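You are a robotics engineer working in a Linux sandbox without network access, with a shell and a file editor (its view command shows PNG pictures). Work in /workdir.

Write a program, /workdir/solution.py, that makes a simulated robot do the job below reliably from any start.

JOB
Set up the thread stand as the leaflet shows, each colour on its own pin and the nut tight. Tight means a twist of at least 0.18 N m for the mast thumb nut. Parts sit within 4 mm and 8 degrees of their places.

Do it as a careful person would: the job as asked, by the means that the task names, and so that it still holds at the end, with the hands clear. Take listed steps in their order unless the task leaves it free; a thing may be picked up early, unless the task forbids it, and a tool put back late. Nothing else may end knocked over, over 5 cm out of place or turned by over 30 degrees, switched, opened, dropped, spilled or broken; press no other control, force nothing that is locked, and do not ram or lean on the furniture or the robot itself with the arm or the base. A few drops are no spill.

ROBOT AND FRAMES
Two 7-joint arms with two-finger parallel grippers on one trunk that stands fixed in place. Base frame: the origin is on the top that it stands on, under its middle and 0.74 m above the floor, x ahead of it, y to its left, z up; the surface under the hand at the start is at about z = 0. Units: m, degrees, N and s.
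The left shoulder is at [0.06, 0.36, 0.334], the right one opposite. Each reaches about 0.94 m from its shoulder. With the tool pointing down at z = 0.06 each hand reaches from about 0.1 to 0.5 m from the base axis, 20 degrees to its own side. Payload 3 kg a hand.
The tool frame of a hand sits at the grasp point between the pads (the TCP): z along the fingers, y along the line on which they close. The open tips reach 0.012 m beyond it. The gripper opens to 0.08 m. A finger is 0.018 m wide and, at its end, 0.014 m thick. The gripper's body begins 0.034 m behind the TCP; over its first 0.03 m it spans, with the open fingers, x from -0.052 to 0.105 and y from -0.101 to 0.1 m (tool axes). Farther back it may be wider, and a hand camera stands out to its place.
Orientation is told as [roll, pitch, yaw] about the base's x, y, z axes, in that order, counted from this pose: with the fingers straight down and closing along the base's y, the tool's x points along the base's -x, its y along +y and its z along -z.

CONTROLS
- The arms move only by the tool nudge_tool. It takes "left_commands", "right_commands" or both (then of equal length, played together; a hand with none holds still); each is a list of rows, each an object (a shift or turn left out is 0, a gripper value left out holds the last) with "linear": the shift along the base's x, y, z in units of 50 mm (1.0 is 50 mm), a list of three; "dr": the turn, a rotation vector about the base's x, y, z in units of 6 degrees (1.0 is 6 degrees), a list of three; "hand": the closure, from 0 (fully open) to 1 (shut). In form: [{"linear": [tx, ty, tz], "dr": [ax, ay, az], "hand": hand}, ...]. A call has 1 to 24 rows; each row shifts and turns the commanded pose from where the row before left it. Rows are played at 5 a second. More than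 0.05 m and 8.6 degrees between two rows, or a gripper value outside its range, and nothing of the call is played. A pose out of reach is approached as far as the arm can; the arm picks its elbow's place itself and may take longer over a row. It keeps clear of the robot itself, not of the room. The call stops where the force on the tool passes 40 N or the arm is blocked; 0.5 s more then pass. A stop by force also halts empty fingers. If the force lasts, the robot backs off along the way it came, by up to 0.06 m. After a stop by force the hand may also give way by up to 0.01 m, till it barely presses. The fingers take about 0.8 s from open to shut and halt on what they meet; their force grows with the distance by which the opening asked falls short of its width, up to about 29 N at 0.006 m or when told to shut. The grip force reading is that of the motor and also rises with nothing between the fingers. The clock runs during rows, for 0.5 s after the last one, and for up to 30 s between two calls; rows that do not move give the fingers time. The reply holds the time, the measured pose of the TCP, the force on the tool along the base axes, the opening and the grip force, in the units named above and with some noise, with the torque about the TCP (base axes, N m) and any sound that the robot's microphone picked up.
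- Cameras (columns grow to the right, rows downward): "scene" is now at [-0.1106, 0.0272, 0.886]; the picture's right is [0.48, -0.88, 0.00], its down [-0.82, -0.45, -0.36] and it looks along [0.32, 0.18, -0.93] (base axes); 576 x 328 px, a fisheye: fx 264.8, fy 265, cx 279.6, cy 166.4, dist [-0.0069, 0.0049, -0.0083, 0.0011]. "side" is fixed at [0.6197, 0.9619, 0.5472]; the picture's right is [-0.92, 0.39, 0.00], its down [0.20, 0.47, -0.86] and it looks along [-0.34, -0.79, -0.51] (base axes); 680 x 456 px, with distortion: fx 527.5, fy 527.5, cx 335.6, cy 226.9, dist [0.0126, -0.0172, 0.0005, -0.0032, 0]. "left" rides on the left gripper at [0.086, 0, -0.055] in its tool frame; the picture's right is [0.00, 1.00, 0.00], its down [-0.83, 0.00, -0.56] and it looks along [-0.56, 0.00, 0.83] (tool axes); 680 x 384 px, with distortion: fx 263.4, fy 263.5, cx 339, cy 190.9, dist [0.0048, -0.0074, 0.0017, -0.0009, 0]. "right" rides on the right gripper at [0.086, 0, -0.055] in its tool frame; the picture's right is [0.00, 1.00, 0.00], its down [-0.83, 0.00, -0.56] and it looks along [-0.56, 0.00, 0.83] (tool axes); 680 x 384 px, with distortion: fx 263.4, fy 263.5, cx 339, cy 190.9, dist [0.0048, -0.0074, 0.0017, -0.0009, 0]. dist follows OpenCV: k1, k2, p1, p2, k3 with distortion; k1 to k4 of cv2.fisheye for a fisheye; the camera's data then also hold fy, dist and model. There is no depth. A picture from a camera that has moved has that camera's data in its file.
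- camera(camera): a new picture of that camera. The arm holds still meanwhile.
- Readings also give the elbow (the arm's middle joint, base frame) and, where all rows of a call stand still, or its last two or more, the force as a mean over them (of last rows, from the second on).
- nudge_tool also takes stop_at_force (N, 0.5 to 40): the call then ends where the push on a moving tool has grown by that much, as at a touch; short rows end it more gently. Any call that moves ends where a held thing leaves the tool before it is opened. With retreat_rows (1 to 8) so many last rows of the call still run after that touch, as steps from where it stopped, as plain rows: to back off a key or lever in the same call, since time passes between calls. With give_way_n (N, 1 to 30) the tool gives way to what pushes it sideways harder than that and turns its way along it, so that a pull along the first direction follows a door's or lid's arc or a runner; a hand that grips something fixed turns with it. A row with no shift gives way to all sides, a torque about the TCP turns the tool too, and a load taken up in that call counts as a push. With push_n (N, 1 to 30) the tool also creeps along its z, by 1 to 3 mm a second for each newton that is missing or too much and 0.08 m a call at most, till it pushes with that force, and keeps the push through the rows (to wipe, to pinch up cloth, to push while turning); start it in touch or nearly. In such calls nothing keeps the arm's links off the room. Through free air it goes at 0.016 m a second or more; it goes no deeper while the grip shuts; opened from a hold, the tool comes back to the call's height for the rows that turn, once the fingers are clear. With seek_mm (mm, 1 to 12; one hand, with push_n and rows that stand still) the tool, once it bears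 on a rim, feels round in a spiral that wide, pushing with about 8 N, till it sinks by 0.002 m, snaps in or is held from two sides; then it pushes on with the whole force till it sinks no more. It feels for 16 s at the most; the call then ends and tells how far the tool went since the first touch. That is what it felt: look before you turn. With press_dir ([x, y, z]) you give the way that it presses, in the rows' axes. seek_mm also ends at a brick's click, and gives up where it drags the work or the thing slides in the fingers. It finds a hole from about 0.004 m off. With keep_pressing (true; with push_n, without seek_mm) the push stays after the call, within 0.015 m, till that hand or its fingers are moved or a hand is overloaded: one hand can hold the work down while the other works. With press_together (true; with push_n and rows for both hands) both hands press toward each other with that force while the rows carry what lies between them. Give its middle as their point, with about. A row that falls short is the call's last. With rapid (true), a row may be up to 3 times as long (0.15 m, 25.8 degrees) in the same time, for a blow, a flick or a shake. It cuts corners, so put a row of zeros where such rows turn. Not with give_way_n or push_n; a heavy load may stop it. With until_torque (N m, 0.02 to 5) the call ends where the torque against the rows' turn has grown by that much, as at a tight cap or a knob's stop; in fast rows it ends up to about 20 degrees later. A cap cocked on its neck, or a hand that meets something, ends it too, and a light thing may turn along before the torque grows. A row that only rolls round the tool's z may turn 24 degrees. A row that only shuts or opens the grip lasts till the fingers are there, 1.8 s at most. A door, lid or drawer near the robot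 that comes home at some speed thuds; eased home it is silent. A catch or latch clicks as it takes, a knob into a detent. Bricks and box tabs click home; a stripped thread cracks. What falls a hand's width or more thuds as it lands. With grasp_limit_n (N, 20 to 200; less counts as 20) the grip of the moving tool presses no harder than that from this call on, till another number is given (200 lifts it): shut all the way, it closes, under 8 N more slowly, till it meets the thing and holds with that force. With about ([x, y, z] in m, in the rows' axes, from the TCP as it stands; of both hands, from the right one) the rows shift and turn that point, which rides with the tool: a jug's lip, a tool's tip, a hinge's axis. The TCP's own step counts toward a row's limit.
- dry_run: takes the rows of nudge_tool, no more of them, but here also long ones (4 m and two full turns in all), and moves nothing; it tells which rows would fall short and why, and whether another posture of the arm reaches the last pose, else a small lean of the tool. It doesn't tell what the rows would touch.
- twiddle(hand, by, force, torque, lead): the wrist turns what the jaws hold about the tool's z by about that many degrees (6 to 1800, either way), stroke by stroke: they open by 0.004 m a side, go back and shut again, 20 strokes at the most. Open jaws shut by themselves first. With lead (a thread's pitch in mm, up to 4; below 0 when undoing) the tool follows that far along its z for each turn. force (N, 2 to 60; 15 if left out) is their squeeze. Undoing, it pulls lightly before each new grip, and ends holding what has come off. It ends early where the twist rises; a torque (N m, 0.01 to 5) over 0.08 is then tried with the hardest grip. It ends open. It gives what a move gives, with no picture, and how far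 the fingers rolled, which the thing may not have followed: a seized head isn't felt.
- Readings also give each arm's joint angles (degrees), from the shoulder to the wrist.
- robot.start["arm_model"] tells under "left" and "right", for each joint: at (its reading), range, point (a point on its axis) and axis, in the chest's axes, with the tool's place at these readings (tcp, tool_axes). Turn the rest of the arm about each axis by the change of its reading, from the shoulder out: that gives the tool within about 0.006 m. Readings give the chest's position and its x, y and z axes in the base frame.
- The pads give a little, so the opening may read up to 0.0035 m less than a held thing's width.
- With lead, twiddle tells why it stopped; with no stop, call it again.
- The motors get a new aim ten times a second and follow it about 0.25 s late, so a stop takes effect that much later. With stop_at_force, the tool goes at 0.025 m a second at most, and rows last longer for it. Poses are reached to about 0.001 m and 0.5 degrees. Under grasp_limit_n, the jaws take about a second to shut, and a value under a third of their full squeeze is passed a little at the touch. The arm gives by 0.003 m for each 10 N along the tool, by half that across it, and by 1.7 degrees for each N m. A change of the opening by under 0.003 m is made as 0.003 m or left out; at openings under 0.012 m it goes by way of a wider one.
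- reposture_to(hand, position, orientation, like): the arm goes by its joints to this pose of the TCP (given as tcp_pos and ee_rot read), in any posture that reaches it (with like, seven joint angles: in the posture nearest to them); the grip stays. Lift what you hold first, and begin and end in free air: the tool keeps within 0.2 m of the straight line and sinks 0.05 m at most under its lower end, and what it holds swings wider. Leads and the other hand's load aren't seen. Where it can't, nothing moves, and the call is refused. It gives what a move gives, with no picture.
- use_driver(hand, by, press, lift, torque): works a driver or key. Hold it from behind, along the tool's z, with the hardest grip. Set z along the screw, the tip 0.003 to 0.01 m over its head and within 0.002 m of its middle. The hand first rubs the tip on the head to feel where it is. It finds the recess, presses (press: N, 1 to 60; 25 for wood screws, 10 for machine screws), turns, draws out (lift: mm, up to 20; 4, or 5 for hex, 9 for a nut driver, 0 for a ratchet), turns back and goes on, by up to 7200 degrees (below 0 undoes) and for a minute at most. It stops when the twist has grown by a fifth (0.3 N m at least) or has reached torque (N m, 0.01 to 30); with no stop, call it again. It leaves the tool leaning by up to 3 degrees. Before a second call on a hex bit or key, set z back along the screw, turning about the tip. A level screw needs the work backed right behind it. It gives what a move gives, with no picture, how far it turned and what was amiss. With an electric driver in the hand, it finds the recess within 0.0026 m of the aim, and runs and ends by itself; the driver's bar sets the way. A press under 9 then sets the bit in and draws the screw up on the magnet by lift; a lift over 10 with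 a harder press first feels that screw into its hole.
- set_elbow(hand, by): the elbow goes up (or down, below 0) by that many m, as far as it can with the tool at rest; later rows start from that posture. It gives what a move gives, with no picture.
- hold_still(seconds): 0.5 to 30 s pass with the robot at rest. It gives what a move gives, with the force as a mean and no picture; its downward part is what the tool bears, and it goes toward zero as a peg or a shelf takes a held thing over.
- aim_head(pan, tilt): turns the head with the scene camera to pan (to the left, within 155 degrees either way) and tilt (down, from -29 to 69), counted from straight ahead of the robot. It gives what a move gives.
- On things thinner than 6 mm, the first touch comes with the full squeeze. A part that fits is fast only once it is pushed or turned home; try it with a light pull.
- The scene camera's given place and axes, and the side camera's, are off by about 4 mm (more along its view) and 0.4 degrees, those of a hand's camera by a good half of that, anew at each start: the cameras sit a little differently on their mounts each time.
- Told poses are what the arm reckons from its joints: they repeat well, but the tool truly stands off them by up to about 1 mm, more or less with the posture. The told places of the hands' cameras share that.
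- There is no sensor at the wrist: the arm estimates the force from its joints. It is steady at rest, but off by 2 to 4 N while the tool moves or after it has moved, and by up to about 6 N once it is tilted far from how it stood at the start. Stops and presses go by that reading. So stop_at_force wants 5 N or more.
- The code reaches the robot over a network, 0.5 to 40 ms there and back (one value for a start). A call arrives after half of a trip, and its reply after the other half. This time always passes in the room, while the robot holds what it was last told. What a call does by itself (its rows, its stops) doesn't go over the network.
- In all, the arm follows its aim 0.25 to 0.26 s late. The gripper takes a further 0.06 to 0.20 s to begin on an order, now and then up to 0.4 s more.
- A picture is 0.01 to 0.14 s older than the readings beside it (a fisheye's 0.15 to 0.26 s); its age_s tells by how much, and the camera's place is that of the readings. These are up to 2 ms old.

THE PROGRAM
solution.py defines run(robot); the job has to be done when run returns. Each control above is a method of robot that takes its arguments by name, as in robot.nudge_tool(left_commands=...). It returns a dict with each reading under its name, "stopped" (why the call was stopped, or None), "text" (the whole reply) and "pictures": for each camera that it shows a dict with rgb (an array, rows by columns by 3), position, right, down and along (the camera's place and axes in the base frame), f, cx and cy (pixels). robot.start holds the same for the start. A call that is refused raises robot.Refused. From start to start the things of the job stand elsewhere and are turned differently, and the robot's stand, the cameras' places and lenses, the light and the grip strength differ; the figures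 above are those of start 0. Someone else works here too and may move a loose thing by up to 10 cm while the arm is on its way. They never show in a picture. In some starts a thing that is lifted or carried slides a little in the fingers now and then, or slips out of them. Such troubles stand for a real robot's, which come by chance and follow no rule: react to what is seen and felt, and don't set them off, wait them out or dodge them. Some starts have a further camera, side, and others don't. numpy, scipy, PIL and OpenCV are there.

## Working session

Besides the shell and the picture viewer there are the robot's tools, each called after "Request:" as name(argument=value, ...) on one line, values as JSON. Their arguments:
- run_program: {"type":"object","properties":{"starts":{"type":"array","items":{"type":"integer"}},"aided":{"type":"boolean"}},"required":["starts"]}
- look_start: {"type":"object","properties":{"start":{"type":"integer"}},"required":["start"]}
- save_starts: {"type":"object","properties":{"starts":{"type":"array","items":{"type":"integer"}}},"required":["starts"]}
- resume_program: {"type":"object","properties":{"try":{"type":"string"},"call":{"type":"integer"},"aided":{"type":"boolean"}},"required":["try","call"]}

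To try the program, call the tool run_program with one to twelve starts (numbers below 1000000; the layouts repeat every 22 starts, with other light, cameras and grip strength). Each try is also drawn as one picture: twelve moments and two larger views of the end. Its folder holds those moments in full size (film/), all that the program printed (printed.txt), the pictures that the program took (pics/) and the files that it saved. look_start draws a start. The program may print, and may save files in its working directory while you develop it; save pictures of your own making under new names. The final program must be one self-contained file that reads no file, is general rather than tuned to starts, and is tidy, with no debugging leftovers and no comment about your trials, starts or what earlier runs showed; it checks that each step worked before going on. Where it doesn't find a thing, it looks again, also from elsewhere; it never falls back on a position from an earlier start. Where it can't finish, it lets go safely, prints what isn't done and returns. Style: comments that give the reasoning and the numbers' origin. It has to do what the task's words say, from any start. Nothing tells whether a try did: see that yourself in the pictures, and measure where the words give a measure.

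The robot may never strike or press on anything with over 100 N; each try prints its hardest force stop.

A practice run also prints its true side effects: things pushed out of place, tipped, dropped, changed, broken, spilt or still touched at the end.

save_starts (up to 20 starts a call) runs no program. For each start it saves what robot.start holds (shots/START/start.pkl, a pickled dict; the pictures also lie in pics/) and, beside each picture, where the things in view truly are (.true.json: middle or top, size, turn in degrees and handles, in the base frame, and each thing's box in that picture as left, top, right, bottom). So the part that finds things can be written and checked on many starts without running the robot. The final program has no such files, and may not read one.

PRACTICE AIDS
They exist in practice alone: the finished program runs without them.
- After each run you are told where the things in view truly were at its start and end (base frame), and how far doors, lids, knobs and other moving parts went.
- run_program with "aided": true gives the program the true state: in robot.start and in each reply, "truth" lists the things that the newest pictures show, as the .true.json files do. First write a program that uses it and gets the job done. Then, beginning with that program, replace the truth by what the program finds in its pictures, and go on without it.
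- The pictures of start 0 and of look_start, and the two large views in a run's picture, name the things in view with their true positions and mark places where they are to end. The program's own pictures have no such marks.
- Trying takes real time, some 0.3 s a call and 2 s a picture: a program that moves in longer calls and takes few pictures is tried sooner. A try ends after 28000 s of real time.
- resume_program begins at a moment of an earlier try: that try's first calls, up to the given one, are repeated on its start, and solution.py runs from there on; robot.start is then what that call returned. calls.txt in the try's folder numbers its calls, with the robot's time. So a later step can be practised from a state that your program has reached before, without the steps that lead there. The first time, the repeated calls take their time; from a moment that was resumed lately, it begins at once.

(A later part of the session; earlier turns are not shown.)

```bash
cd /workdir; cat dev/src/5_arm.py dev/src/6_room.py dev/src/7_grips.py
```

```text
# ---------------------------------------------------------------------- arms

# Balls that wrap the links: (joint that carries it, x, y, z from the shoulder, radius), with all
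# joints at 0 and so the arm straight up. They follow the arm's published outline.
LINK_BALLS = np.array([
    (0, 0, 0, -.17, .06), (0, 0, -.02, -.09, .06), (0, 0, -.07, 0, .06), (1, 0, .07, 0, .06),
    (1, 0, 0, 0, .06), (1, 0, .025, .08, .06), (1, 0, 0, .15, .06), (2, 0, 0, .21, .058),
    (2, .035, .015, .265, .06), (2, .0825, .055, .316, .058), (3, .0825, -.055, .316, .058),
    (3, .0825, 0, .316, .058), (3, .035, -.015, .37, .06), (3, 0, 0, .42, .058),
    (4, 0, 0, .47, .058), (4, 0, .045, .52, .052), (4, 0, .08, .58, .04), (4, 0, .085, .64, .042),
    (4, 0, .075, .70, .056), (5, 0, .01, .70, .055), (5, -.045, 0, .70, .052),
    (5, -.088, 0, .665, .05), (5, -.088, 0, .715, .05)])
# The same for the flange and, roughly, the hand: (x, y, z, radius) in the tool's frame.
HAND_BALLS = np.array([
    (0, 0, -.135, .047), (0, .06, -.125, .034), (0, -.066, -.067, .04), (0, -.022, -.067, .04),
    (0, .022, -.067, .04), (0, .066, -.067, .04), (.086, 0, -.062, .022), (.055, 0, -.08, .015),
    (-.03, 0, -.065, .028), (0, -.045, -.01, .022), (0, .045, -.01, .022)])
RADII = np.r_[LINK_BALLS[:, 4], HAND_BALLS[:, 3]]
TRUNK, MOVING, WRIST = slice(0, 8), slice(2, None), slice(17, None)  # of these balls
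LINKS = slice(7, len(LINK_BALLS) + 2)  # the hand itself is checked by the finer model below


def shell(low, high, spacing):
    """Points on a box: close together on the side of the fingers, wider apart on the others."""
    def grid(gap):
        lines = [np.linspace(a, b, int(np.ceil((b - a) / gap)) + 1) for a, b in zip(low, high)]
        return np.stack(np.meshgrid(*lines), axis=-1).reshape(-1, 3)

    fine, coarse = grid(spacing), grid(1.5 * spacing)
    walls = (coarse[:, :2] == low[:2]).any(axis=1) | (coarse[:, :2] == high[:2]).any(axis=1)
    return np.r_[fine[fine[:, 2] == high[2]], coarse[walls & (coarse[:, 2] < high[2])]]


# Palm, rear block, camera and its strut; the points are too close for a pin to pass between.
BODY = np.r_[shell((-.03, -.101, -.1), (.03, .101, -.034), .007),
             shell((-.052, -.025, -.09), (-.032, .025, -.04), .009),
             shell((.068, -.017, -.085), (.105, .017, -.038), .009),
             shell((.035, -.007, -.095), (.068, .007, -.06), .009)]


def hand_points(gap):
    finger = np.array([(x, gap / 2 + share * (0.0171 - 0.26 * z), z) for x in (-.0095, 0, .0095)
                       for share in (0, 0.5, 1) for z in np.linspace(-0.034, 0.012, 7)])
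    return np.r_[finger, finger * [1, -1, 1], BODY]


class Arm:
    """The kinematics of an arm. Postures are arrays (n, 7), with the same signs for both arms."""

    def __init__(self, model, chest):
        points, axes = carry(chest, np.array(model['point'])), unit(np.array(model['axis'])) @ chest[:3, :3].T
        self.set_axes(points, axes)
        links = self.links(-np.radians([model['at']]))[0]
        axes = np.einsum('jab,jb->ja', links[:, :3, :3], axes)
        self.signs = np.where(axes[:, 2] < -0.9, -1, 1)  # one arm counts its rolling joints the other way
        self.set_axes(carry(links, points[:, None])[:, 0], axes * self.signs[:, None])
        self.limits = np.sort(np.radians(model['range']) * self.signs[:, None], axis=1).T
        tool = pose(model['tcp'], turn(turn_of(np.array(model['tool_axes']).T)))
        self.tool = links[-1] @ chest @ tool
        self.shoulder = np.r_[self.points[0, :2], self.points[1, 2]]
        self.carriers = np.r_[LINK_BALLS[:, 0], np.full(len(HAND_BALLS), 6)].astype(int)
        self.centres = np.r_[LINK_BALLS[:, 1:4] + self.shoulder, carry(self.tool, HAND_BALLS[:, :3])]

    def set_axes(self, points, axes):
        self.points, self.axes = points, axes
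        self.screws = np.zeros((7, 4, 4))
        self.screws[:, :3, :3] = np.cross(np.eye(3), axes[:, None])
        self.screws[:, :3, 3] = np.cross(points, axes)

    def links(self, postures):
        angles = postures[..., None, None]
        links = np.eye(4) + np.sin(angles) * self.screws + (1 - np.cos(angles)) * (self.screws @ self.screws)
        for joint in range(1, 7):
            links[:, joint] = links[:, joint - 1] @ links[:, joint]
        return links

    def balls(self, postures):
        return carry(self.links(postures)[:, self.carriers], self.centres[:, None])[:, :, 0]

    def solve(self, postures, goals, rounds=2, damping=1e-5):
        """Move to the goals by the least joint motion, as the robot's own controller does.

        Returns the postures and whether each got there with 3 degrees to spare at every joint.
        """
        for left in range(rounds, -1, -1):
            links = self.links(postures)
            tools = links[:, -1] @ self.tool
            error = np.c_[goals[..., :3, 3] - tools[:, :3, 3],
                          turn_of(goals[..., :3, :3] @ tools[:, :3, :3].swapaxes(1, 2))]
            if left == 0:
                spare = np.minimum(postures - self.limits[0], self.limits[1] - postures).min(axis=1)
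                return postures, (np.linalg.norm(error, axis=1) < 2 * MM) & (spare > 3 * DEG)
            axes = np.einsum('njab,jb->nja', links[..., :3, :3], self.axes)
            levers = tools[:, None, :3, 3] - carry(links, self.points[:, None])[:, :, 0]
            effect = np.concatenate([np.cross(axes, levers), axes], axis=2)
            step = (effect @ np.linalg.solve(effect.swapaxes(1, 2) @ effect + damping * np.eye(6), error[..., None]))[..., 0]
            step /= np.maximum(1, abs(step).max(axis=1, keepdims=True) / 0.5)
            postures = np.clip(postures + step, *self.limits)

    def postures_for(self, goals):
        """Postures that reach the goals, with the elbow up or swung aside, and the goal of each."""
        wrists = goals[:, :3, 3] - 0.2 * goals[:, :3, 2] - self.shoulder
        bearing, far = np.arctan2(wrists[:, 1], wrists[:, 0]), np.hypot(wrists[:, 0], wrists[:, 1])
        seeds = []
        for swing in np.array([0, -35, 35, -70, 70]) * DEG:
            seed = np.tile(np.radians([0, 0, 0, 0, 0, 60, 0.0]), (len(goals), 1))
            seed[:, 0], seed[:, 1], seed[:, 2], seed[:, 3] = bearing - swing, 2 * far - 0.7, swing, 3.3 - 2.4 * far
            seed = np.clip(seed, *self.limits)
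            swung = (self.links(seed)[:, -1] @ self.tool)[:, :3, :3].swapaxes(1, 2) @ goals[:, :3, :3]
            roll = np.arctan2(swung[:, 1, 0] - swung[:, 0, 1], swung[:, 0, 0] + swung[:, 1, 1])
            middle = self.limits[:, 6].mean()
            seed[:, 6] = (roll - middle + np.pi) % (2 * np.pi) - np.pi + middle
            seeds.append(np.clip(seed, *self.limits))
        which = np.tile(np.arange(len(goals)), len(seeds))
        postures, reached = self.solve(np.concatenate(seeds), goals[which], rounds=16, damping=1e-3)
        return postures[reached], which[reached]

    def strain(self, postures):
        """A cost: an elbow swung aside, a joint near its end, a stretched arm."""
        spare = np.minimum(postures - self.limits[0], self.limits[1] - postures)
        return (0.5 * postures[:, 2] ** 2 + 0.3 * postures[:, 4] ** 2 + ramp(spare, 20 * DEG, 0).sum(axis=1)
                + 2 * ramp(postures[:, 3], 75 * DEG, 35 * DEG))


# ----------------------------------------------------------------- workplace

FAR = 3.0
TABLE_TOP = box([-FAR, -FAR, -1], [FAR, FAR, 0])
# Until the mast has been found, all of this space counts as taken: up to the mast's top on the
# table, the leaflet and the wall behind it, the shelf overhead, and the racking on the right.
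UNSEEN = np.array([box([0.2, -FAR, 0], [FAR, FAR, 0.23]), box([0, -FAR, 0], [FAR, FAR, 0.13]),
                   box([0.6, -FAR, 0], [FAR, FAR, 0.26]), box([0.7, -FAR, 0], [FAR, FAR, FAR]),
                   box([0.28, -FAR, 0.665], [FAR, FAR, FAR]), box([-FAR, -FAR, 0], [0.37, -0.66, FAR])])
# The workplace's furniture, measured from the foot of the mast's rest, which is built into it.
BOARD = (-0.275, 0.033, -0.078, 0.17)
BOARD_TOP = 8 * MM
FURNITURE = np.array([
    box([-0.10, -0.30, 0], [0.18, -0.098, 0.092]),  # the bin, with its round front corner
    box([-0.13, -0.30, 0], [0, -0.128, 0.092]),
    frustum(0.031, 0, 0.031, 0.092, (-0.10, -0.128)),
    box([-0.08, -0.26, 0], [0.12, -0.14, 0.13]),  # the cloth in it
    box([-0.29, -0.29, 0], [-0.138, -0.108, 0.058]),  # the tray of rags
    placed(box([-0.003, 0.08, -0.1], [0.3, 0.53, 0.325]), pose([0.06, 0, 0], about_y(30 * DEG))),  # the leaflet
    box([0.25, -FAR, 0], [FAR, FAR, FAR]),  # the wall
    box([-0.15, -FAR, 0.665], [FAR, FAR, FAR])])  # the shelf

# Anything loose may have been moved since it was last seen, so the hands cross above all of it.
LOOSE_TOP = BOARD_TOP + CONE.height
LOOSE = box([-FAR, -FAR, -1], [FAR, FAR, LOOSE_TOP])
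SNUG, ROOMY = 2.5 * MM, 20 * MM  # the least room for the hand: going straight up or down, and across
OWN_BODY = 22 * MM  # the controller won't go nearer than about this to the robot itself


def room_left(points, solids, radii=0.0):
    """For each set of points (n, m, 3), its distance from the solids, up to 0.05 m."""
    result = np.full(len(points), 0.05)
    for index, cloud in enumerate(points):
        middle = (cloud.min(axis=0) + cloud.max(axis=0)) / 2
        size = np.sqrt(((cloud - middle) ** 2).sum(axis=1).max()) + np.max(radii) + 0.05
        near = solids[plane_distances(middle[None], solids)[0].max(axis=1) < size]
        if len(near):
            planes = near.swapaxes(0, 1).reshape(-1, 4).astype(np.float32)
            gaps = (planes[:, :3] @ cloud.T.astype(np.float32) + planes[:, 3:]).reshape(SIDES + 2, len(near), -1)
            result[index] = min(0.05, (gaps.max(axis=0).min(axis=0) - radii).min())
    return result


def ball_gaps(balls, radii, others, other_radii):
    apart = np.linalg.norm(balls[:, :, None] - others[:, None], axis=-1)
    return (apart - radii[:, None] - other_radii).min(axis=(1, 2))


class World:
    """What stands where, and what room that leaves the arms."""

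    def __init__(self, start):
        chest = pose(start['chest position'], np.array(start['chest axes']).T)
        self.arms = {hand: Arm(start['arm_model'][hand], chest) for hand in HANDS}
        self.parts, self.rest, self.last_seen = [], None, {}
        self.furniture, self.floors = UNSEEN, TABLE_TOP[None]
        # The robot's still parts: the post of its head, which leans back, and the arms' feet.
        post = pose([-0.03, 0, 0.05], about_y(-9 * DEG))
        self.body = [frustum(0.05, 0, 0.05, 0.09, (-0.03, 0)), placed(frustum(0.025, 0, 0.025, 0.95), post),
                     box([-0.16, -0.07, 0.03], [-0.03, 0.07, 0.09]), box([-0.25, -0.08, 0.82], [-0.06, 0.08, 1])]
        for arm in self.arms.values():
            foot = pose([*arm.shoulder[:2], 0])
            self.body += [placed(frustum(0.078, 0, 0.06, 0.14), foot),
                          placed(box([-0.155, -0.095, 0], [-0.02, 0.095, 0.07]), foot)]
        self.body = np.array(self.body)

    def furnish(self, mast):
        foot = pose([*mast.pose[:2, 3], 0])
        self.rest = Part(RACK, shifted(foot, UP * BOARD_TOP))
        racking = box([-FAR, -FAR, 0], [foot[0, 3] - 0.12, min(-0.66, foot[1, 3] - 0.30), FAR])
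        self.furniture = np.r_[placed(FURNITURE, foot), self.rest.solids(), [racking]]
        board = box([BOARD[0], BOARD[2], -1], [BOARD[1], BOARD[3], BOARD_TOP])
        self.floors = np.array([TABLE_TOP, placed(board, foot)])

    def forget(self, part):
        self.parts.remove(part)
        self.last_seen[part.shape] = part.middle

    def obstacles(self, without=None):
        return np.r_[self.furniture, solids_of([part for part in self.parts if part is not without])]

    def arm_room(self, hand, postures, idle, solids):
        """The room to spare round the links; idle is the other arm's posture."""
        arm, other = self.arms[hand], self.arms[other_hand(hand)]
        balls = arm.balls(postures)
        own = np.minimum.reduce([
            ball_gaps(balls[:, WRIST], RADII[WRIST], balls[:, TRUNK], RADII[TRUNK]),
            ball_gaps(balls[:, MOVING], RADII[MOVING], other.balls(idle[None]), RADII),
            room_left(balls[:, LINKS.start:], self.body, RADII[LINKS.start:])])
        return np.minimum(own - OWN_BODY, room_left(balls[:, LINKS], np.r_[solids, self.floors], RADII[LINKS]) - 5 * MM)


def other_hand(hand):
    return HANDS[hand == 'left']


# --------------------------------------------------------------------- paths

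STEP = 0.03  # a row's length in free air, for 0.15 m/s


def blend(start, end, rows, long_way=False):
    """Poses from start to end, in that many rows at least. They turn about the vertical the short or
    the long way round, so that what the hand holds stays upright and the wrist stays in its range."""
    swing = end[:3, :3] @ start[:3, :3].T
    twist = np.arctan2(swing[1, 0] - swing[0, 1], swing[0, 0] + swing[1, 1])
    twist -= 2 * np.pi * np.sign(twist) * long_way
    untwisted = pose(end[:3, 3], about_z(-twist) @ end[:3, :3])
    lean = np.linalg.norm(turn_of(untwisted[:3, :3] @ start[:3, :3].T))
    count = int(np.ceil(max(rows, np.hypot(twist, lean) / (7.5 * DEG), 1)))
    shares = np.arange(1, count + 1) / count
    poses = np.array([between(start, untwisted, share) for share in shares])
    poses[:, :3, :3] = turn(np.outer(shares * twist, UP)) @ poses[:, :3, :3]
    return poses


def leg(start, end, step=STEP):
    return blend(start, end, distance(start, end) / step)


def arc(start, end, centre, bulge, long_way):
    """A move round the shoulder, since the arm can't fold far enough for many a straight one."""
    ends = np.array([start[:2, 3], end[:2, 3]]) - centre[:2]
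    radii, bearings = np.hypot(*ends.T), np.arctan2(ends[:, 1], ends[:, 0])
    length = np.linalg.norm([np.ptp(radii) + 3 * abs(bulge), np.ptp(bearings) * (radii.max() + abs(bulge)),
                             end[2, 3] - start[2, 3]])
    poses = blend(start, end, length / STEP, long_way)
    shares = np.arange(1, len(poses) + 1) / len(poses)
    radius, bearing = np.interp(shares, (0, 1), radii) + bulge * np.sin(np.pi * shares), np.interp(shares, (0, 1), bearings)
    poses[:, :2, 3] = centre[:2] + radius[:, None] * np.c_[np.cos(bearing), np.sin(bearing)]
    return poses


def at_height(frame, z):
    return shifted(frame, UP * (z - frame[2, 3]))


def station(tool, cloud, level):
    """The tool's pose, raised till the cloud is clear of the level and of all that might be loose."""
    return shifted(tool, UP * max(0, max(level, LOOSE_TOP) + ROOMY + 2 * MM - carry(tool, cloud)[:, 2].min()))


class Planner:
    """Plans for one hand while the other arm stands still."""

    def __init__(self, world, hand, idle, without=None):
        self.world, self.hand, self.idle = world, hand, idle
        self.arm, self.solids = world.arms[hand], world.obstacles(without)

    def room(self, postures):
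        return self.world.arm_room(self.hand, postures, self.idle, self.solids)

    def stances(self, tools, costs, tops):
        """The ways to hold one of some tool poses, coming down to it from its top pose.

        Each is (cost, the pose's index, the posture at the top); the cheapest come first.
        """
        if len(tools) == 0:
            return []
        tools, tops = np.array(tools), np.array(tops)
        postures, which = self.arm.postures_for(tools)
        cost, room = np.array(costs)[which] + self.arm.strain(postures), np.ones(len(which))
        for share in (0, 0.25, 0.5, 0.75, 1):
            keep = np.argsort(np.where(room > 0, cost, np.inf))[:min(40 if share else 200, (room > 0).sum())]
            if len(keep) == 0:
                return []
            which, cost = which[keep], cost[keep]
            postures, reached = self.arm.solve(postures[keep], (tools + share * (tops - tools))[which], rounds=3)
            room = np.where(reached, np.minimum(room[keep], self.room(postures)), -1)
        cost += 2 * ramp(room, 0.02, 0)
        return [(cost[k], which[k], postures[k]) for k in np.argsort(cost) if room[k] > 0]

    def follow(self, posture, poses, least=0.0):
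        """The posture after the tool has gone through the poses, or None if the arm can't follow."""
        postures = [posture[None]]
        for goal in poses:
            after, reached = self.arm.solve(postures[-1], goal, rounds=3)
            if not reached[0] and len(postures) > 2 or abs(after - postures[-1]).max() > 25 * DEG:
                return None
            postures.append(after)
        if len(poses) and self.room(np.concatenate(postures[1:])).min() < least:
            return None
        return postures[-1][0]

    def swing(self, posture, wanted, tool):
        """Postures, 20 degrees apart at most, that take the elbow over while the tool stays put."""
        steps = []
        for _ in range(10):
            gap = abs(wanted - posture).max()
            if gap < 6 * DEG:
                return steps
            after, reached = self.arm.solve((posture + (wanted - posture) * min(1, 20 * DEG / gap))[None], tool, rounds=4)
            if not reached[0] or self.room(after)[0] < 0 or abs(after[0] - posture).max() < 2 * DEG:
                return None
            posture = after[0]
            steps.append(posture)
        return None

    def route(self, posture, start, goal, wanted, cloud, onward):
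        """A way up, across and down to the goal, from where the arm can go on to the onward pose.

        cloud holds the points of the hand and its load, and wanted is a posture
        that does it. The result is a list of steps, each either an array of poses
        or a list of postures; None if there is no way.
        """
        snug = min(SNUG, room_left(carry(start[None], cloud), self.solids)[0] - MM)
        clear = station(start, cloud, 0)[2, 3]
        lower = min(clear, goal[2, 3])
        for bulge in (0, 0.08, -0.08):
            for height in np.r_[lower, np.arange(lower + 0.04, 0.47, 0.04)]:
                high, over = at_height(start, max(height, clear)), at_height(goal, max(height, goal[2, 3]))
                rise, fall = leg(start, high), leg(over, goal)
                if room_left(carry(np.r_[rise, fall], cloud), self.solids).min() < snug:
                    break
                for long_way in (False, True):
                    across = arc(high, over, self.arm.shoulder, bulge, long_way)
                    steps = self.join(posture, wanted, (rise, across, fall, leg(goal, onward)), cloud)
                    if steps:
                        return steps
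        return None

    def join(self, posture, wanted, legs, cloud):
        """The legs as steps, with a swing of the elbow before or after the way across if it needs one."""
        rise, across, fall, onward = legs
        path, change = np.r_[rise[-1:], across], wanted - posture
        twist = turn_of(path[1:, :3, :3] @ path[:-1, :3, :3].swapaxes(1, 2))[:, 2].sum()
        if abs(change[0] + change[2] - change[6] - twist) > np.pi:
            return None  # the wrist rolls against the tool's turn: that rules out one way round
        if room_left(carry(path, cloud), np.r_[self.solids, LOOSE[None]]).min() < ROOMY - 2 * MM:
            return None
        least = min(0.0, self.room(posture[None])[0] - 2 * MM)
        risen = self.follow(posture, rise, least)
        over = self.follow(wanted, np.r_[fall[-2::-1], across[-1:]])
        if risen is None or over is None:
            return None
        arrived = self.follow(risen, across, least)
        if arrived is not None:
            if abs(arrived - over).max() < 25 * DEG and self.follow(arrived, np.r_[fall, onward], 0.01) is not None:
                return [np.r_[rise, across, fall]]
            swing = self.swing(arrived, over, across[-1])
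            if swing is not None:
                return [np.r_[rise, across], swing, fall]
        ready = self.follow(over, path[-2::-1])
        swing = None if ready is None else self.swing(risen, ready, rise[-1])
        return None if swing is None else [rise, swing, np.r_[across, fall]]
# ----------------------------------------------------------- grips and seats

# Where the fingers take a part: (height of the TCP on its axis, width there, cost), in mm.
# Deep grips come first, since they leave room for a part to slide.
GRIPS = {PAD: [(14, 58, 0)], HOLDER: [(37, 36, 0), (46, 34, 1.5)],
         CONE: [(92, 49, 0), (117, 29, 1), (70, 54, 1.5)], MAST: [(191, 10, 0), (150, 14, 1)],
         ARM: [(8, 20, 0), (12, 20, 1)], SPACER: [(14.5, 24, 0)], NUT: [(15.5, 25.4, 0)]}
LYING_GRIPS = {HOLDER: [(28, 38, 0)], SPACER: [(9, 24, 0)], NUT: [(10.5, 25.4, 0)]}
SPINS = {MAST: 4, ARM: 2}  # a square part is taken across its flats; a round one from any side
LEANS = (0, 15, -15, 30, -30, 45, -45, 60, -60, 75, -75, 90, -90, 110, -110, 135, -135)
TIPS = {shape: (0, 10, -10, 20, -20) for shape in (HOLDER, SPACER, NUT)}  # these topple only beyond 38 degrees


class Seat:
    """Where a part belongs, in the frame of what carries it (mm).

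    entry is the height over the seat at which the part meets its pin or hole,
    lead how far it has to go on to be surely threaded, and drop how far it may
    slide by itself if the hand can't follow. play is the miss that still enters.
    """

    def __init__(self, name, shape, carrier, place, entry, lead, drop, play, degrees=0):
        self.name, self.shape, self.carrier, self.part = name, shape, carrier, None
        self.local = pose(np.array(place) * MM, about_z(degrees * DEG))
        self.entry, self.lead, self.drop, self.play = np.array([entry, lead, drop, play]) * MM


def leaflet():
    """The seats in the leaflet's steps. Seen from the FRONT label, the cones are black and white
    in front and green and khaki behind; the lower arm serves black and khaki."""
    pins = {'black': (-1, 1), 'white': (-1, -1), 'green': (1, 1), 'khaki': (1, -1)}
    pins = {colour: np.array(side) * PIN_PITCH for colour, side in pins.items()}
    on_pad = PLATE_TOP + 10
    return [
        [Seat(f'pad for {colour}', PAD, BASE, [*pin, PLATE_TOP], PIN_TOP - PLATE_TOP, 7, 48, 2.5)
         for colour, pin in pins.items()],
        [Seat(f'holder for {colour}', HOLDER, BASE, [*pin, on_pad], PIN_TOP - on_pad, 7, 12, 1.8)
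         for colour, pin in pins.items()],
        [Seat('mast', MAST, BASE, [0, 0, PLATE_TOP], 46 - PLATE_TOP, 8, 0, 2.5, degrees=45)],
        [Seat(colour, CONE, BASE, [*pin, on_pad], PIN_TOP - on_pad, 40, 0, 5) for colour, pin in pins.items()],
        [Seat('lower guide arm', ARM, MAST, [0, 0, 176], 44, 24, 12, 2.5, degrees=90)],
        [Seat('spacer', SPACER, MAST, [0, 0, 182], 38, 24, 6, 2.5)],
        [Seat('upper guide arm', ARM, MAST, [0, 0, 200], 20, 18, 0, 2.5)],
        [Seat('nut', NUT, MAST, [0, 0, 206], 14, 5, 0, 1.1)]]


def spins(count):
    return [pose(axes=about_z(2 * np.pi * index / count)) for index in range(count)]


def grips(part):
    """For each grip: its cost, the tool's pose in the part's frame, the part's width there,
    and the tool poses that take the part so."""
    upright = tilt(part.pose) < 40 * DEG
    table = GRIPS[part.shape] if upright else LYING_GRIPS.get(part.shape, GRIPS[part.shape])
    holds = [(cost + abs(abs(lean) - (0 if upright else 45)) / 15,
              pose(UP * height * MM, about_y(lean * DEG) @ TOOL_DOWN), width * MM)
             for height, width, cost in table for lean in LEANS if abs(lean) <= 60 or not upright]
    return [(cost, hold, width, [part.pose @ spin @ hold for spin in spins(SPINS.get(part.shape, 24))])
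            for cost, hold, width in sorted(holds, key=lambda grip: grip[0])]


def any_grips(part):
    """The same for a small part that is only to be moved, taken however it lies."""
    holds = []
    for lean in LEANS[:5]:
        for spin in spins(12):
            tool = pose(part.middle) @ spin @ pose(axes=about_y(lean * DEG) @ TOOL_DOWN)
            hold = inverse(part.pose) @ tool
            width = np.ptp(part.shape.bulk @ hold[:3, 1])
            if width < 0.062 and not 0.3 < abs(hold[2, 1]) < 0.95:  # askew, it would twist in the jaws
                holds.append((abs(lean) / 15, hold, width, [tool]))
    return holds


def standing_poses(spot):
    return [pose(spot) @ spin for spin in spins(12)]


def lying_poses(part, spot):
    """The part at the spot as it lies now, facing any way."""
    lying = shifted(part.pose, -np.r_[part.middle[:2], lowest(part)])
    return [frame @ lying for frame in standing_poses(spot)]


def opening(width):
    return min(0.08, width + 0.018)


def usable(tool):
    """The fingers point downward, and close about level."""
    return tool[2, 2] < -np.cos(65 * DEG) and abs(tool[2, 1]) < np.sin(22 * DEG)


def hand_options(world, tools, gap, solids, rise_by=0.0, floor=0.0):
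    """Those tool poses that leave the hand room, down to them from straight above.

    A pose is raised as far as the table asks, and by up to rise_by for other
    things. Returns the poses and a cost for each.
    """
    cloud, options, costs = hand_points(gap), [], []
    for tool in filter(usable, tools):
        points = carry(tool, cloud)
        lift = max(0, 2 * MM - min(room_left(points[None], world.floors)[0], points[:, 2].min() - floor))
        if lift > 5 * MM + rise_by:
            continue
        best = np.inf, 0
        for extra in np.arange(lift, max(lift, rise_by) + MM / 2, 2 * MM):
            if extra / (30 * MM) > best[0]:
                break
            room = room_left((points + UP * extra)[None], solids)[0]
            if room > SNUG:
                best = min(best, (3 * ramp(room, 7 * MM, SNUG) + extra / (30 * MM), extra))
        if best[0] < np.inf:
            room = room_left(points + UP * (best[1] + np.array([0.015, 0.04, 0.08]))[:, None, None], solids).min()
            if room > SNUG:
                options.append(shifted(tool, UP * best[1]))
                costs.append(best[0] + 2 * ramp(room, 12 * MM, SNUG) + lift / (3 * MM))
    return options, costs


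def pick_options(world, part, tools, width):
    floor = lowest(part) - (7 * MM if part.shape is ARM else 0)  # the guide arms lie on slats
    return hand_options(world, tools, opening(width), world.obstacles(), floor=max(floor, 0))


def place_options(world, part, goals, hold, width, drop, tips=(0,)):
    """Tool poses that put the part, held so, at one of the goal poses; or tipped by one of some
    angles, from which it falls square by itself."""
    tools, costs, solids = [], [], world.obstacles(part)
    for tip in tips:
        tipped = pose(axes=turn(hold[:3, 1] * tip * DEG))
        tipped = shifted(tipped, -UP * carry(tipped, part.shape.bulk)[:, 2].min() * (tip != 0))
        found = hand_options(world, [goal @ tipped @ hold for goal in goals], opening(width), solids, rise_by=drop)
        tools, costs = tools + found[0], costs + [cost + abs(tip) / 8 for cost in found[1]]
    return tools, costs
```

```bash
cd /workdir; cat dev/src/8_rig.py dev/src/9a_watch.py
```

```text
# --------------------------------------------------------------------- moves

TOUCH = 7  # N; the force reading is off by up to 4 N in motion
LENS, GAZE = np.array([0.086, 0, -0.055]), unit(np.array([-0.56, 0, 0.83]))  # of a hand camera


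class Mishap(Exception):
    """A step didn't go as planned; it may be tried again."""


def viewpoint(target, away, yaw=0, pitch=0):
    """The tool pose whose camera looks at the target; at a pitch of 34 degrees it looks straight down."""
    axes = about_z(yaw * DEG) @ about_y(pitch * DEG) @ TOOL_DOWN
    return pose(np.array(target) - axes @ (LENS + away * GAZE), axes)


def rows_along(poses):
    shifts = np.diff(poses[:, :3, 3], axis=0) / 0.05
    turns = turn_of(poses[1:, :3, :3] @ poses[:-1, :3, :3].swapaxes(1, 2)) / (6 * DEG)
    return [{'linear': shift, 'dr': swing} for shift, swing in zip(shifts.tolist(), turns.tolist())]


class Rig:
    """The robot. One hand works at a time, while the other is parked."""

    def __init__(self, robot):
        self.robot, self.readings = robot, robot.start
        self.world = World(robot.start)
        self.cameras = {hand: Camera() for hand in HANDS}
        self.hand, self.parked = None, {}
        self.load, self.hold = None, None  # the part in the hand, and the tool's pose in its frame

    @property
    def tool(self):
        axes = Rotation.from_euler('xyz', self.readings[f'{self.hand}_ee_rot'], degrees=True).as_matrix()
        return pose(self.readings[f'{self.hand}_tcp_pos'], axes @ TOOL_DOWN)

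    @property
    def gap(self):
        return self.readings[f'{self.hand}_finger_gap']

    @property
    def cloud(self):
        """The points of the hand and its load, in the tool's frame."""
        points = hand_points(self.gap)
        return np.r_[points, carry(inverse(self.hold), self.load.shape.bulk)] if self.load else points

    def posture(self, hand):
        return np.radians(self.readings[f'{hand}_joint angles']) * self.world.arms[hand].signs

    def planner(self):
        return Planner(self.world, self.hand, self.posture(other_hand(self.hand)), self.load)

    def call(self, control, **arguments):
        """Use a control of the robot; returns why it was stopped, or None."""
        try:
            self.readings = getattr(self.robot, control)(**arguments)
        except self.robot.Refused as refusal:
            raise Mishap(f'{control} was refused: {refusal}') from refusal
        if self.load:
            self.load.pose = self.tool @ inverse(self.hold)
        return self.readings['stopped']

    def nudge(self, rows, **options):
        stopped = self.call('nudge_tool', **{f'{self.hand}_commands': rows}, **options)
        if self.load and stopped:
            self.call('hold_still', seconds=1.2)  # jaws that have lost their load need this long to shut
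        if self.load and self.gap < 4 * MM:
            part, self.load = self.load, None
            self.world.forget(part)
            raise Mishap(f'the {part.shape.name} has slipped out of the fingers')
        return stopped

    def move(self, poses, **options):
        """Go through the poses and let the arm settle. The rows are counted from the measured
        pose, which takes out what friction has left of the last move."""
        for first in range(0, len(poses), 20):
            path = np.r_[[self.tool], leg(self.tool, poses[first], 0.045), poses[first + 1:first + 20]]
            stopped = self.nudge(rows_along(path)[:22] + [{}] * 2, **options)
            if stopped:
                return stopped
            if distance(self.tool, path[-1]) > 8 * MM:
                raise Mishap(f'the {self.hand} arm fell short')
        return None

    def go(self, poses):
        stopped = self.move(poses)
        if stopped:
            raise Mishap(f'the {self.hand} arm was stopped: {stopped}')

    def feel_to(self, goal, step=0.03, force=TOUCH):
        """Go straight and slowly, up to a touch; shorter steps touch more gently. True if it got there."""
        return not self.move(leg(self.tool, goal, step), stop_at_force=force)

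    def set_gap(self, gap):
        if abs(gap - self.gap) > 2 * MM:
            self.nudge([{'hand': float(np.clip(1 - gap / 0.08, 0, 1))}, {}, {}])

    def release(self, gap):
        self.load = None
        self.set_gap(gap)

    def swing(self, postures):
        tool, signs = self.tool, self.world.arms[self.hand].signs
        angles = Rotation.from_matrix(tool[:3, :3] @ TOOL_DOWN).as_euler('xyz', degrees=True)
        for posture in postures:
            stopped = self.call('reposture_to', hand=self.hand, position=tool[:3, 3].tolist(),
                                orientation=angles.tolist(), like=np.degrees(posture * signs).tolist())
            if stopped:
                raise Mishap(f'the {self.hand} elbow was stopped: {stopped}')

    def within_reach(self, goal):
        rows = rows_along(np.r_[[self.tool], leg(self.tool, goal)])
        return 'fall short' not in self.robot.dry_run(**{f'{self.hand}_commands': rows})['text']

    def approach(self, tools, costs, level=0.0, extra_cost=None):
        """Go to the station over the best of these tool poses, and return that pose."""
        planner, cloud = self.planner(), self.cloud
        tops = [station(tool, cloud, level) for tool in tools]
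        extra_cost = extra_cost or (lambda posture: 0.1 * abs(posture - self.posture(self.hand)).sum())
        stances = sorted(planner.stances(tools, costs, tops), key=lambda way: way[0] + extra_cost(way[2]))
        for _, index, posture in stances[:12]:
            steps = planner.route(self.posture(self.hand), self.tool, tops[index], posture, cloud, tools[index])
            if steps:
                for step in steps:
                    (self.swing if isinstance(step, list) else self.go)(step)
                if distance(tops[index], tools[index]) < MM or self.within_reach(tools[index]):
                    return tools[index]
        raise Mishap(f'the {self.hand} arm finds no way there')

    def go_to_any(self, tools):
        """Go to the first of these poses in free air that can be reached."""
        solids = np.r_[self.world.obstacles(self.load), LOOSE[None]]
        free = room_left(carry(np.array(tools), self.cloud), solids) > ROOMY
        self.approach([tool for tool, ok in zip(tools, free) if ok], 0.4 * np.arange(free.sum()))

    def park(self):
        side = 1 if self.hand == 'left' else -1
        self.go_to_any([pose([x, side * y, z], TOOL_DOWN) for z in (0.3, 0.34) for x in (0.38, 0.44) for y in (0.5, 0.45)])
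        self.parked[self.hand] = self.posture(self.hand)

    def use(self, hand):
        if hand != self.hand:
            self.hand = other_hand(hand)
            self.park()
            self.hand = hand

    def look(self):
        picture = self.robot.camera(camera=self.hand)['pictures'][self.hand]
        return View(picture, self.cameras[self.hand], self.tool, self.gap)


# ------------------------------------------------------------- keeping watch

# In the order in which they are searched for: what is tall hides what is low.
COUNTS = {BASE: 1, MAST: 1, CONE: 4, HOLDER: 4, ARM: 2, PAD: 4, NUT: 1, SPACER: 1}
GONE = 0.3  # a part that the picture supports less than this is not where it was
STRIPS = {'right': (-0.42, -0.22, -0.02), 'left': (0.08, 0.3, 0.52)}  # y of the overview's pictures
# The threads, on a cone's shoulder: brightness against the table, and blue against green.
THREADS = {'black': (0.19, 1.05), 'green': (0.29, 0.61), 'khaki': (0.66, 0.71), 'white': (0.9, 1.0)}
SHOULDER = Shape.circle(18.5, 101.6, count=24)[0]
# How far a part may be from where it is thought to be: in the jaws (tool's axes), the mast in its
# socket, and a part on its pin.
IN_HAND = [1.5 * MM, MM, 1.5 * MM, 0.5 * DEG, 2 * DEG, DEG]
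IN_SOCKET = [1.5 * MM, 1.5 * MM, 0.7 * MM, 0.7 * DEG, 0.7 * DEG, 2 * DEG]
ON_PIN = [1.5 * MM, 1.5 * MM, 4 * MM, DEG, DEG, 4 * DEG]


def around(point, reach):
    return point[0] - reach, point[0] + reach, point[1] - reach, point[1] + reach


def thread_misfit(cone, colour):
    level, blue = np.median(cone.tints, axis=0) if cone.tints else THREADS[colour]
    return (np.log(level / THREADS[colour][0]) / 0.3) ** 2 + ((blue - THREADS[colour][1]) / 0.08) ** 2


class Watch(Rig):
    """Finds the parts, and keeps track of them."""

    def __init__(self, robot):
        super().__init__(robot)
        self.steps = leaflet()
        self.seats = [seat for step in self.steps for seat in step]
        self.overviews = 0

    def known(self, shape):
        return [part for part in self.world.parts if part.shape is shape]

    def loose(self, shape):
        return [part for part in self.known(shape) if all(seat.part is not part for seat in self.seats)]

    def carrier(self, seat):
        return self.known(seat.carrier)[0]

    def place_of(self, seat):
        return self.carrier(seat).pose @ seat.local

    def in_view(self, part):
        """What may hide a part; a load is among each picture's own screens."""
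        fixed = [self.world.rest] if self.world.rest else []
        return [other for other in self.world.parts + fixed if other is not part and other is not self.load]

    def carry_along(self, carrier, before):
        change = carrier.pose @ inverse(before)
        for seat in self.seats:
            if seat.part and seat.part is not carrier and carrier.shape in (BASE, seat.carrier):
                seat.part.pose = change @ seat.part.pose

    def views_from(self, stations):
        """A picture from each list of alternative tool poses, as far as the arm gets there."""
        views = []
        for tools in stations:
            try:
                self.go_to_any(tools)
                views.append(self.look())
            except Mishap as mishap:
                print(f'A picture is left out: {mishap}')
        return views

    def overview(self, hand, pitch):
        """Pictures of this hand's half of the table, from other places each time."""
        dx, dy = 0.05 * np.sin(2.4 * self.overviews), 0.06 * np.sin(1.3 * self.overviews)
        x = 0.5 - 0.18 * pitch / 20 + dx
        self.use(hand)
        self.set_gap(0.08)
        strips = sorted(STRIPS[hand], key=lambda y: abs(y - self.tool[1, 3]))
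        return self.views_from([[viewpoint((x + ahead, share * y + dy, 0), 0.41 - pitch * MM + higher, pitch=pitch)
                                 for share in (1, 0.85) for ahead in (0, 0.05) for higher in (0, 0.03)]
                                for y in strips])

    def overviews_by_both(self):
        """Steeply down, which shows the flat parts best; and aslant, for the tall ones."""
        first = self.hand or 'right'
        views = [self.overview(hand, pitch) for hand in (first, other_hand(first)) for pitch in (20, 0)]
        self.overviews += 1
        return views[0] + views[2], views[1] + views[3]

    def views_round(self, point, away):
        """Two pictures of a spot, with the hand turned far apart."""
        return self.views_from([[viewpoint(point, away + more, side * yaw) for more in (0, 0.05, 0.1)
                                 for yaw in (60, 80, 40, 20)] for side in (1, -1)])

    def find(self, shape, views, area=TABLE):
        """Add those parts of a shape that are missing, as far as the pictures show them."""
        count, others = COUNTS[shape] - len(self.known(shape)), self.in_view(None)
        if shape is MAST:
            others = self.world.parts  # it stands inside its rest
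        found = search(shape, count, views, others, area) if count else []
        if sum(part.score > SURE for part in found) < count or shape is NUT and count:
            found = distinct(found + search(shape, count, views, others, area, fallen=True))[:count]
        self.world.parts += found
        for view in views if shape is CONE else []:
            self.note_threads(view)

    def note_threads(self, view):
        for cone in self.loose(CONE):
            spots = carry(cone.pose, SHOULDER)
            spots = spots[view.sees(spots, solids_of(self.world.parts))]
            if len(spots) > 8:
                rgb = np.median(view.colours(spots), axis=0) + 1
                cone.tints.append((rgb.mean() / view.light, rgb[2] / rgb[1]))

    def calibrate(self, views):
        """Fit a camera's offset on its mount, together with the base that its pictures show."""
        base = self.known(BASE)[0]
        if views:
            fit(base, views, self.in_view(base), LEVEL, (8, 6, 4, 3, 2, 2),
                prior=at_height(levelled(base.pose), 0), camera=views[0].camera)

    def survey(self):
        """Find the base and calibrate on it; find the mast, which tells where the furniture is;
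        calibrate from nearer by; and find the rest."""
        down, aslant = [], []
        while not self.known(MAST):
            if self.overviews == 3:
                raise Unfinished('the base or the mast was not found')
            down, aslant = self.overviews_by_both()
            self.find(BASE, down + aslant)
            if self.known(BASE):
                for camera in self.cameras.values():
                    self.calibrate([view for view in down + aslant if view.camera is camera])
                self.find(MAST, aslant + down)
        self.world.furnish(self.known(MAST)[0])
        for hand in (self.hand, other_hand(self.hand)):
            self.use(hand)
            near = self.views_round(self.known(BASE)[0].middle, 0.25)
            for view in near:
                self.watch(view)
            self.calibrate(near + [view for view in down + aslant if view.camera is self.cameras[hand]])
        for _ in range(2):
            for shape in COUNTS:
                self.find(shape, down + aslant)
            if len(self.world.parts) == sum(COUNTS.values()) or self.overviews > 1:
                break
            down, aslant = self.overviews_by_both()

    def hunt(self, shape):
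        """Look for a missing part: first where one was last seen, then all over the table."""
        before = len(self.known(shape))
        spot = self.world.last_seen.pop(shape, None)
        if spot is not None:
            spot = np.r_[np.clip(spot[0], 0.2, 0.5), spot[1], 0]
            self.use('left' if spot[1] > 0 else 'right')
            self.set_gap(0.08)
            above = [viewpoint(spot + [ahead, 0, 0], away, pitch=34) for away in (0.33, 0.38) for ahead in (0, 0.05)]
            self.find(shape, self.views_from([above]) + self.views_round(spot, 0.3), around(spot, 0.2))
        for _ in range(2):
            if len(self.known(shape)) == before:
                down, aslant = self.overviews_by_both()
                self.find(shape, down + aslant)
        if len(self.known(shape)) == before:
            raise Unfinished(f'a {shape.name} was not found')

    def watch(self, view):
        """Follow those loose things in the picture that someone has moved."""
        for part in [part for shape in COUNTS for part in self.loose(shape) if part is not self.load]:
            if distance(part.pose, view.pose) > 0.42:
                continue
            others = self.in_view(part)
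            score, shown = best_fit(Part(part.shape, part.pose), [view], others, [(part.pose, LEVEL, 0)], (5, 3, 2), 1.3)
            if shown > 0.5 and score < GONE + 0.1:
                for again in search(part.shape, 1, [view], others, around(part.middle, 0.13)):
                    if again.score > max(0.5, score + 0.25):
                        print(f'A {part.shape.name} has been moved by {distance(again.pose, part.pose) / MM:.0f} mm.')
                        before, part.pose = part.pose, again.pose
                        self.carry_along(part, before)
        self.note_threads(view)

    def track(self, seat, views):
        """Fit the base, and the mast if that carries the seat, to close pictures."""
        for shape, spread in ((BASE, LEVEL), (MAST, IN_SOCKET))[:1 + (seat.carrier is MAST)]:
            part = self.known(shape)[0]
            before = part.pose
            score, _ = best_fit(part, views, self.in_view(part), [(before, spread, 0)], (8, 5, 3, 2, 2), 1.5)
            if score < GONE:
                part.pose = before
                if shape is seat.carrier:
                    raise Mishap(f'the {shape.name} is not where it was')
            self.carry_along(part, before)

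    def look_at_load(self):
        """A picture, from which the load's place in the jaws is measured: it may have slid."""
        view, part, tool = self.look(), self.load, self.tool
        slides = [pose(np.array([x, 0, z]) * MM, about_y(angle * DEG))
                  for angle in (0, 8, -8, 16, -16) for x, z in ((0, 0), (0, 4), (4, 0), (-4, 0), (0, -4), (0, 8))]
        trials = [(tool @ slide @ inverse(self.hold), (tool[:3, :3], IN_HAND), 0.05 * (index == 0))
                  for index, slide in enumerate(slides)]
        score, _ = best_fit(part, [view], [], trials, (8, 5, 3, 2, 2), slack=1.5, enough=SURE)
        if score < GONE:
            part.pose = tool @ inverse(self.hold)
            raise Mishap(f'the {part.shape.name} is not seen in the jaws')
        self.hold = inverse(part.pose) @ tool
        view.screens = np.r_[view.screens, part.solids()]
        return view

    def sits(self, seat, views):
        """Fit the seat's part, at any height on its pin. True if it is home."""
        place = self.place_of(seat)
        trials = [(shifted(place, UP * height), ON_PIN, 0.1 * (height == 0))
                  for height in np.arange(0, seat.entry, 5 * MM)]
        score, _ = best_fit(seat.part, views, self.in_view(seat.part), trials, (6, 4, 3, 2), 1.5, enough=SURE)
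        return score > GONE and distance(seat.part.pose, place) < 4 * MM
```

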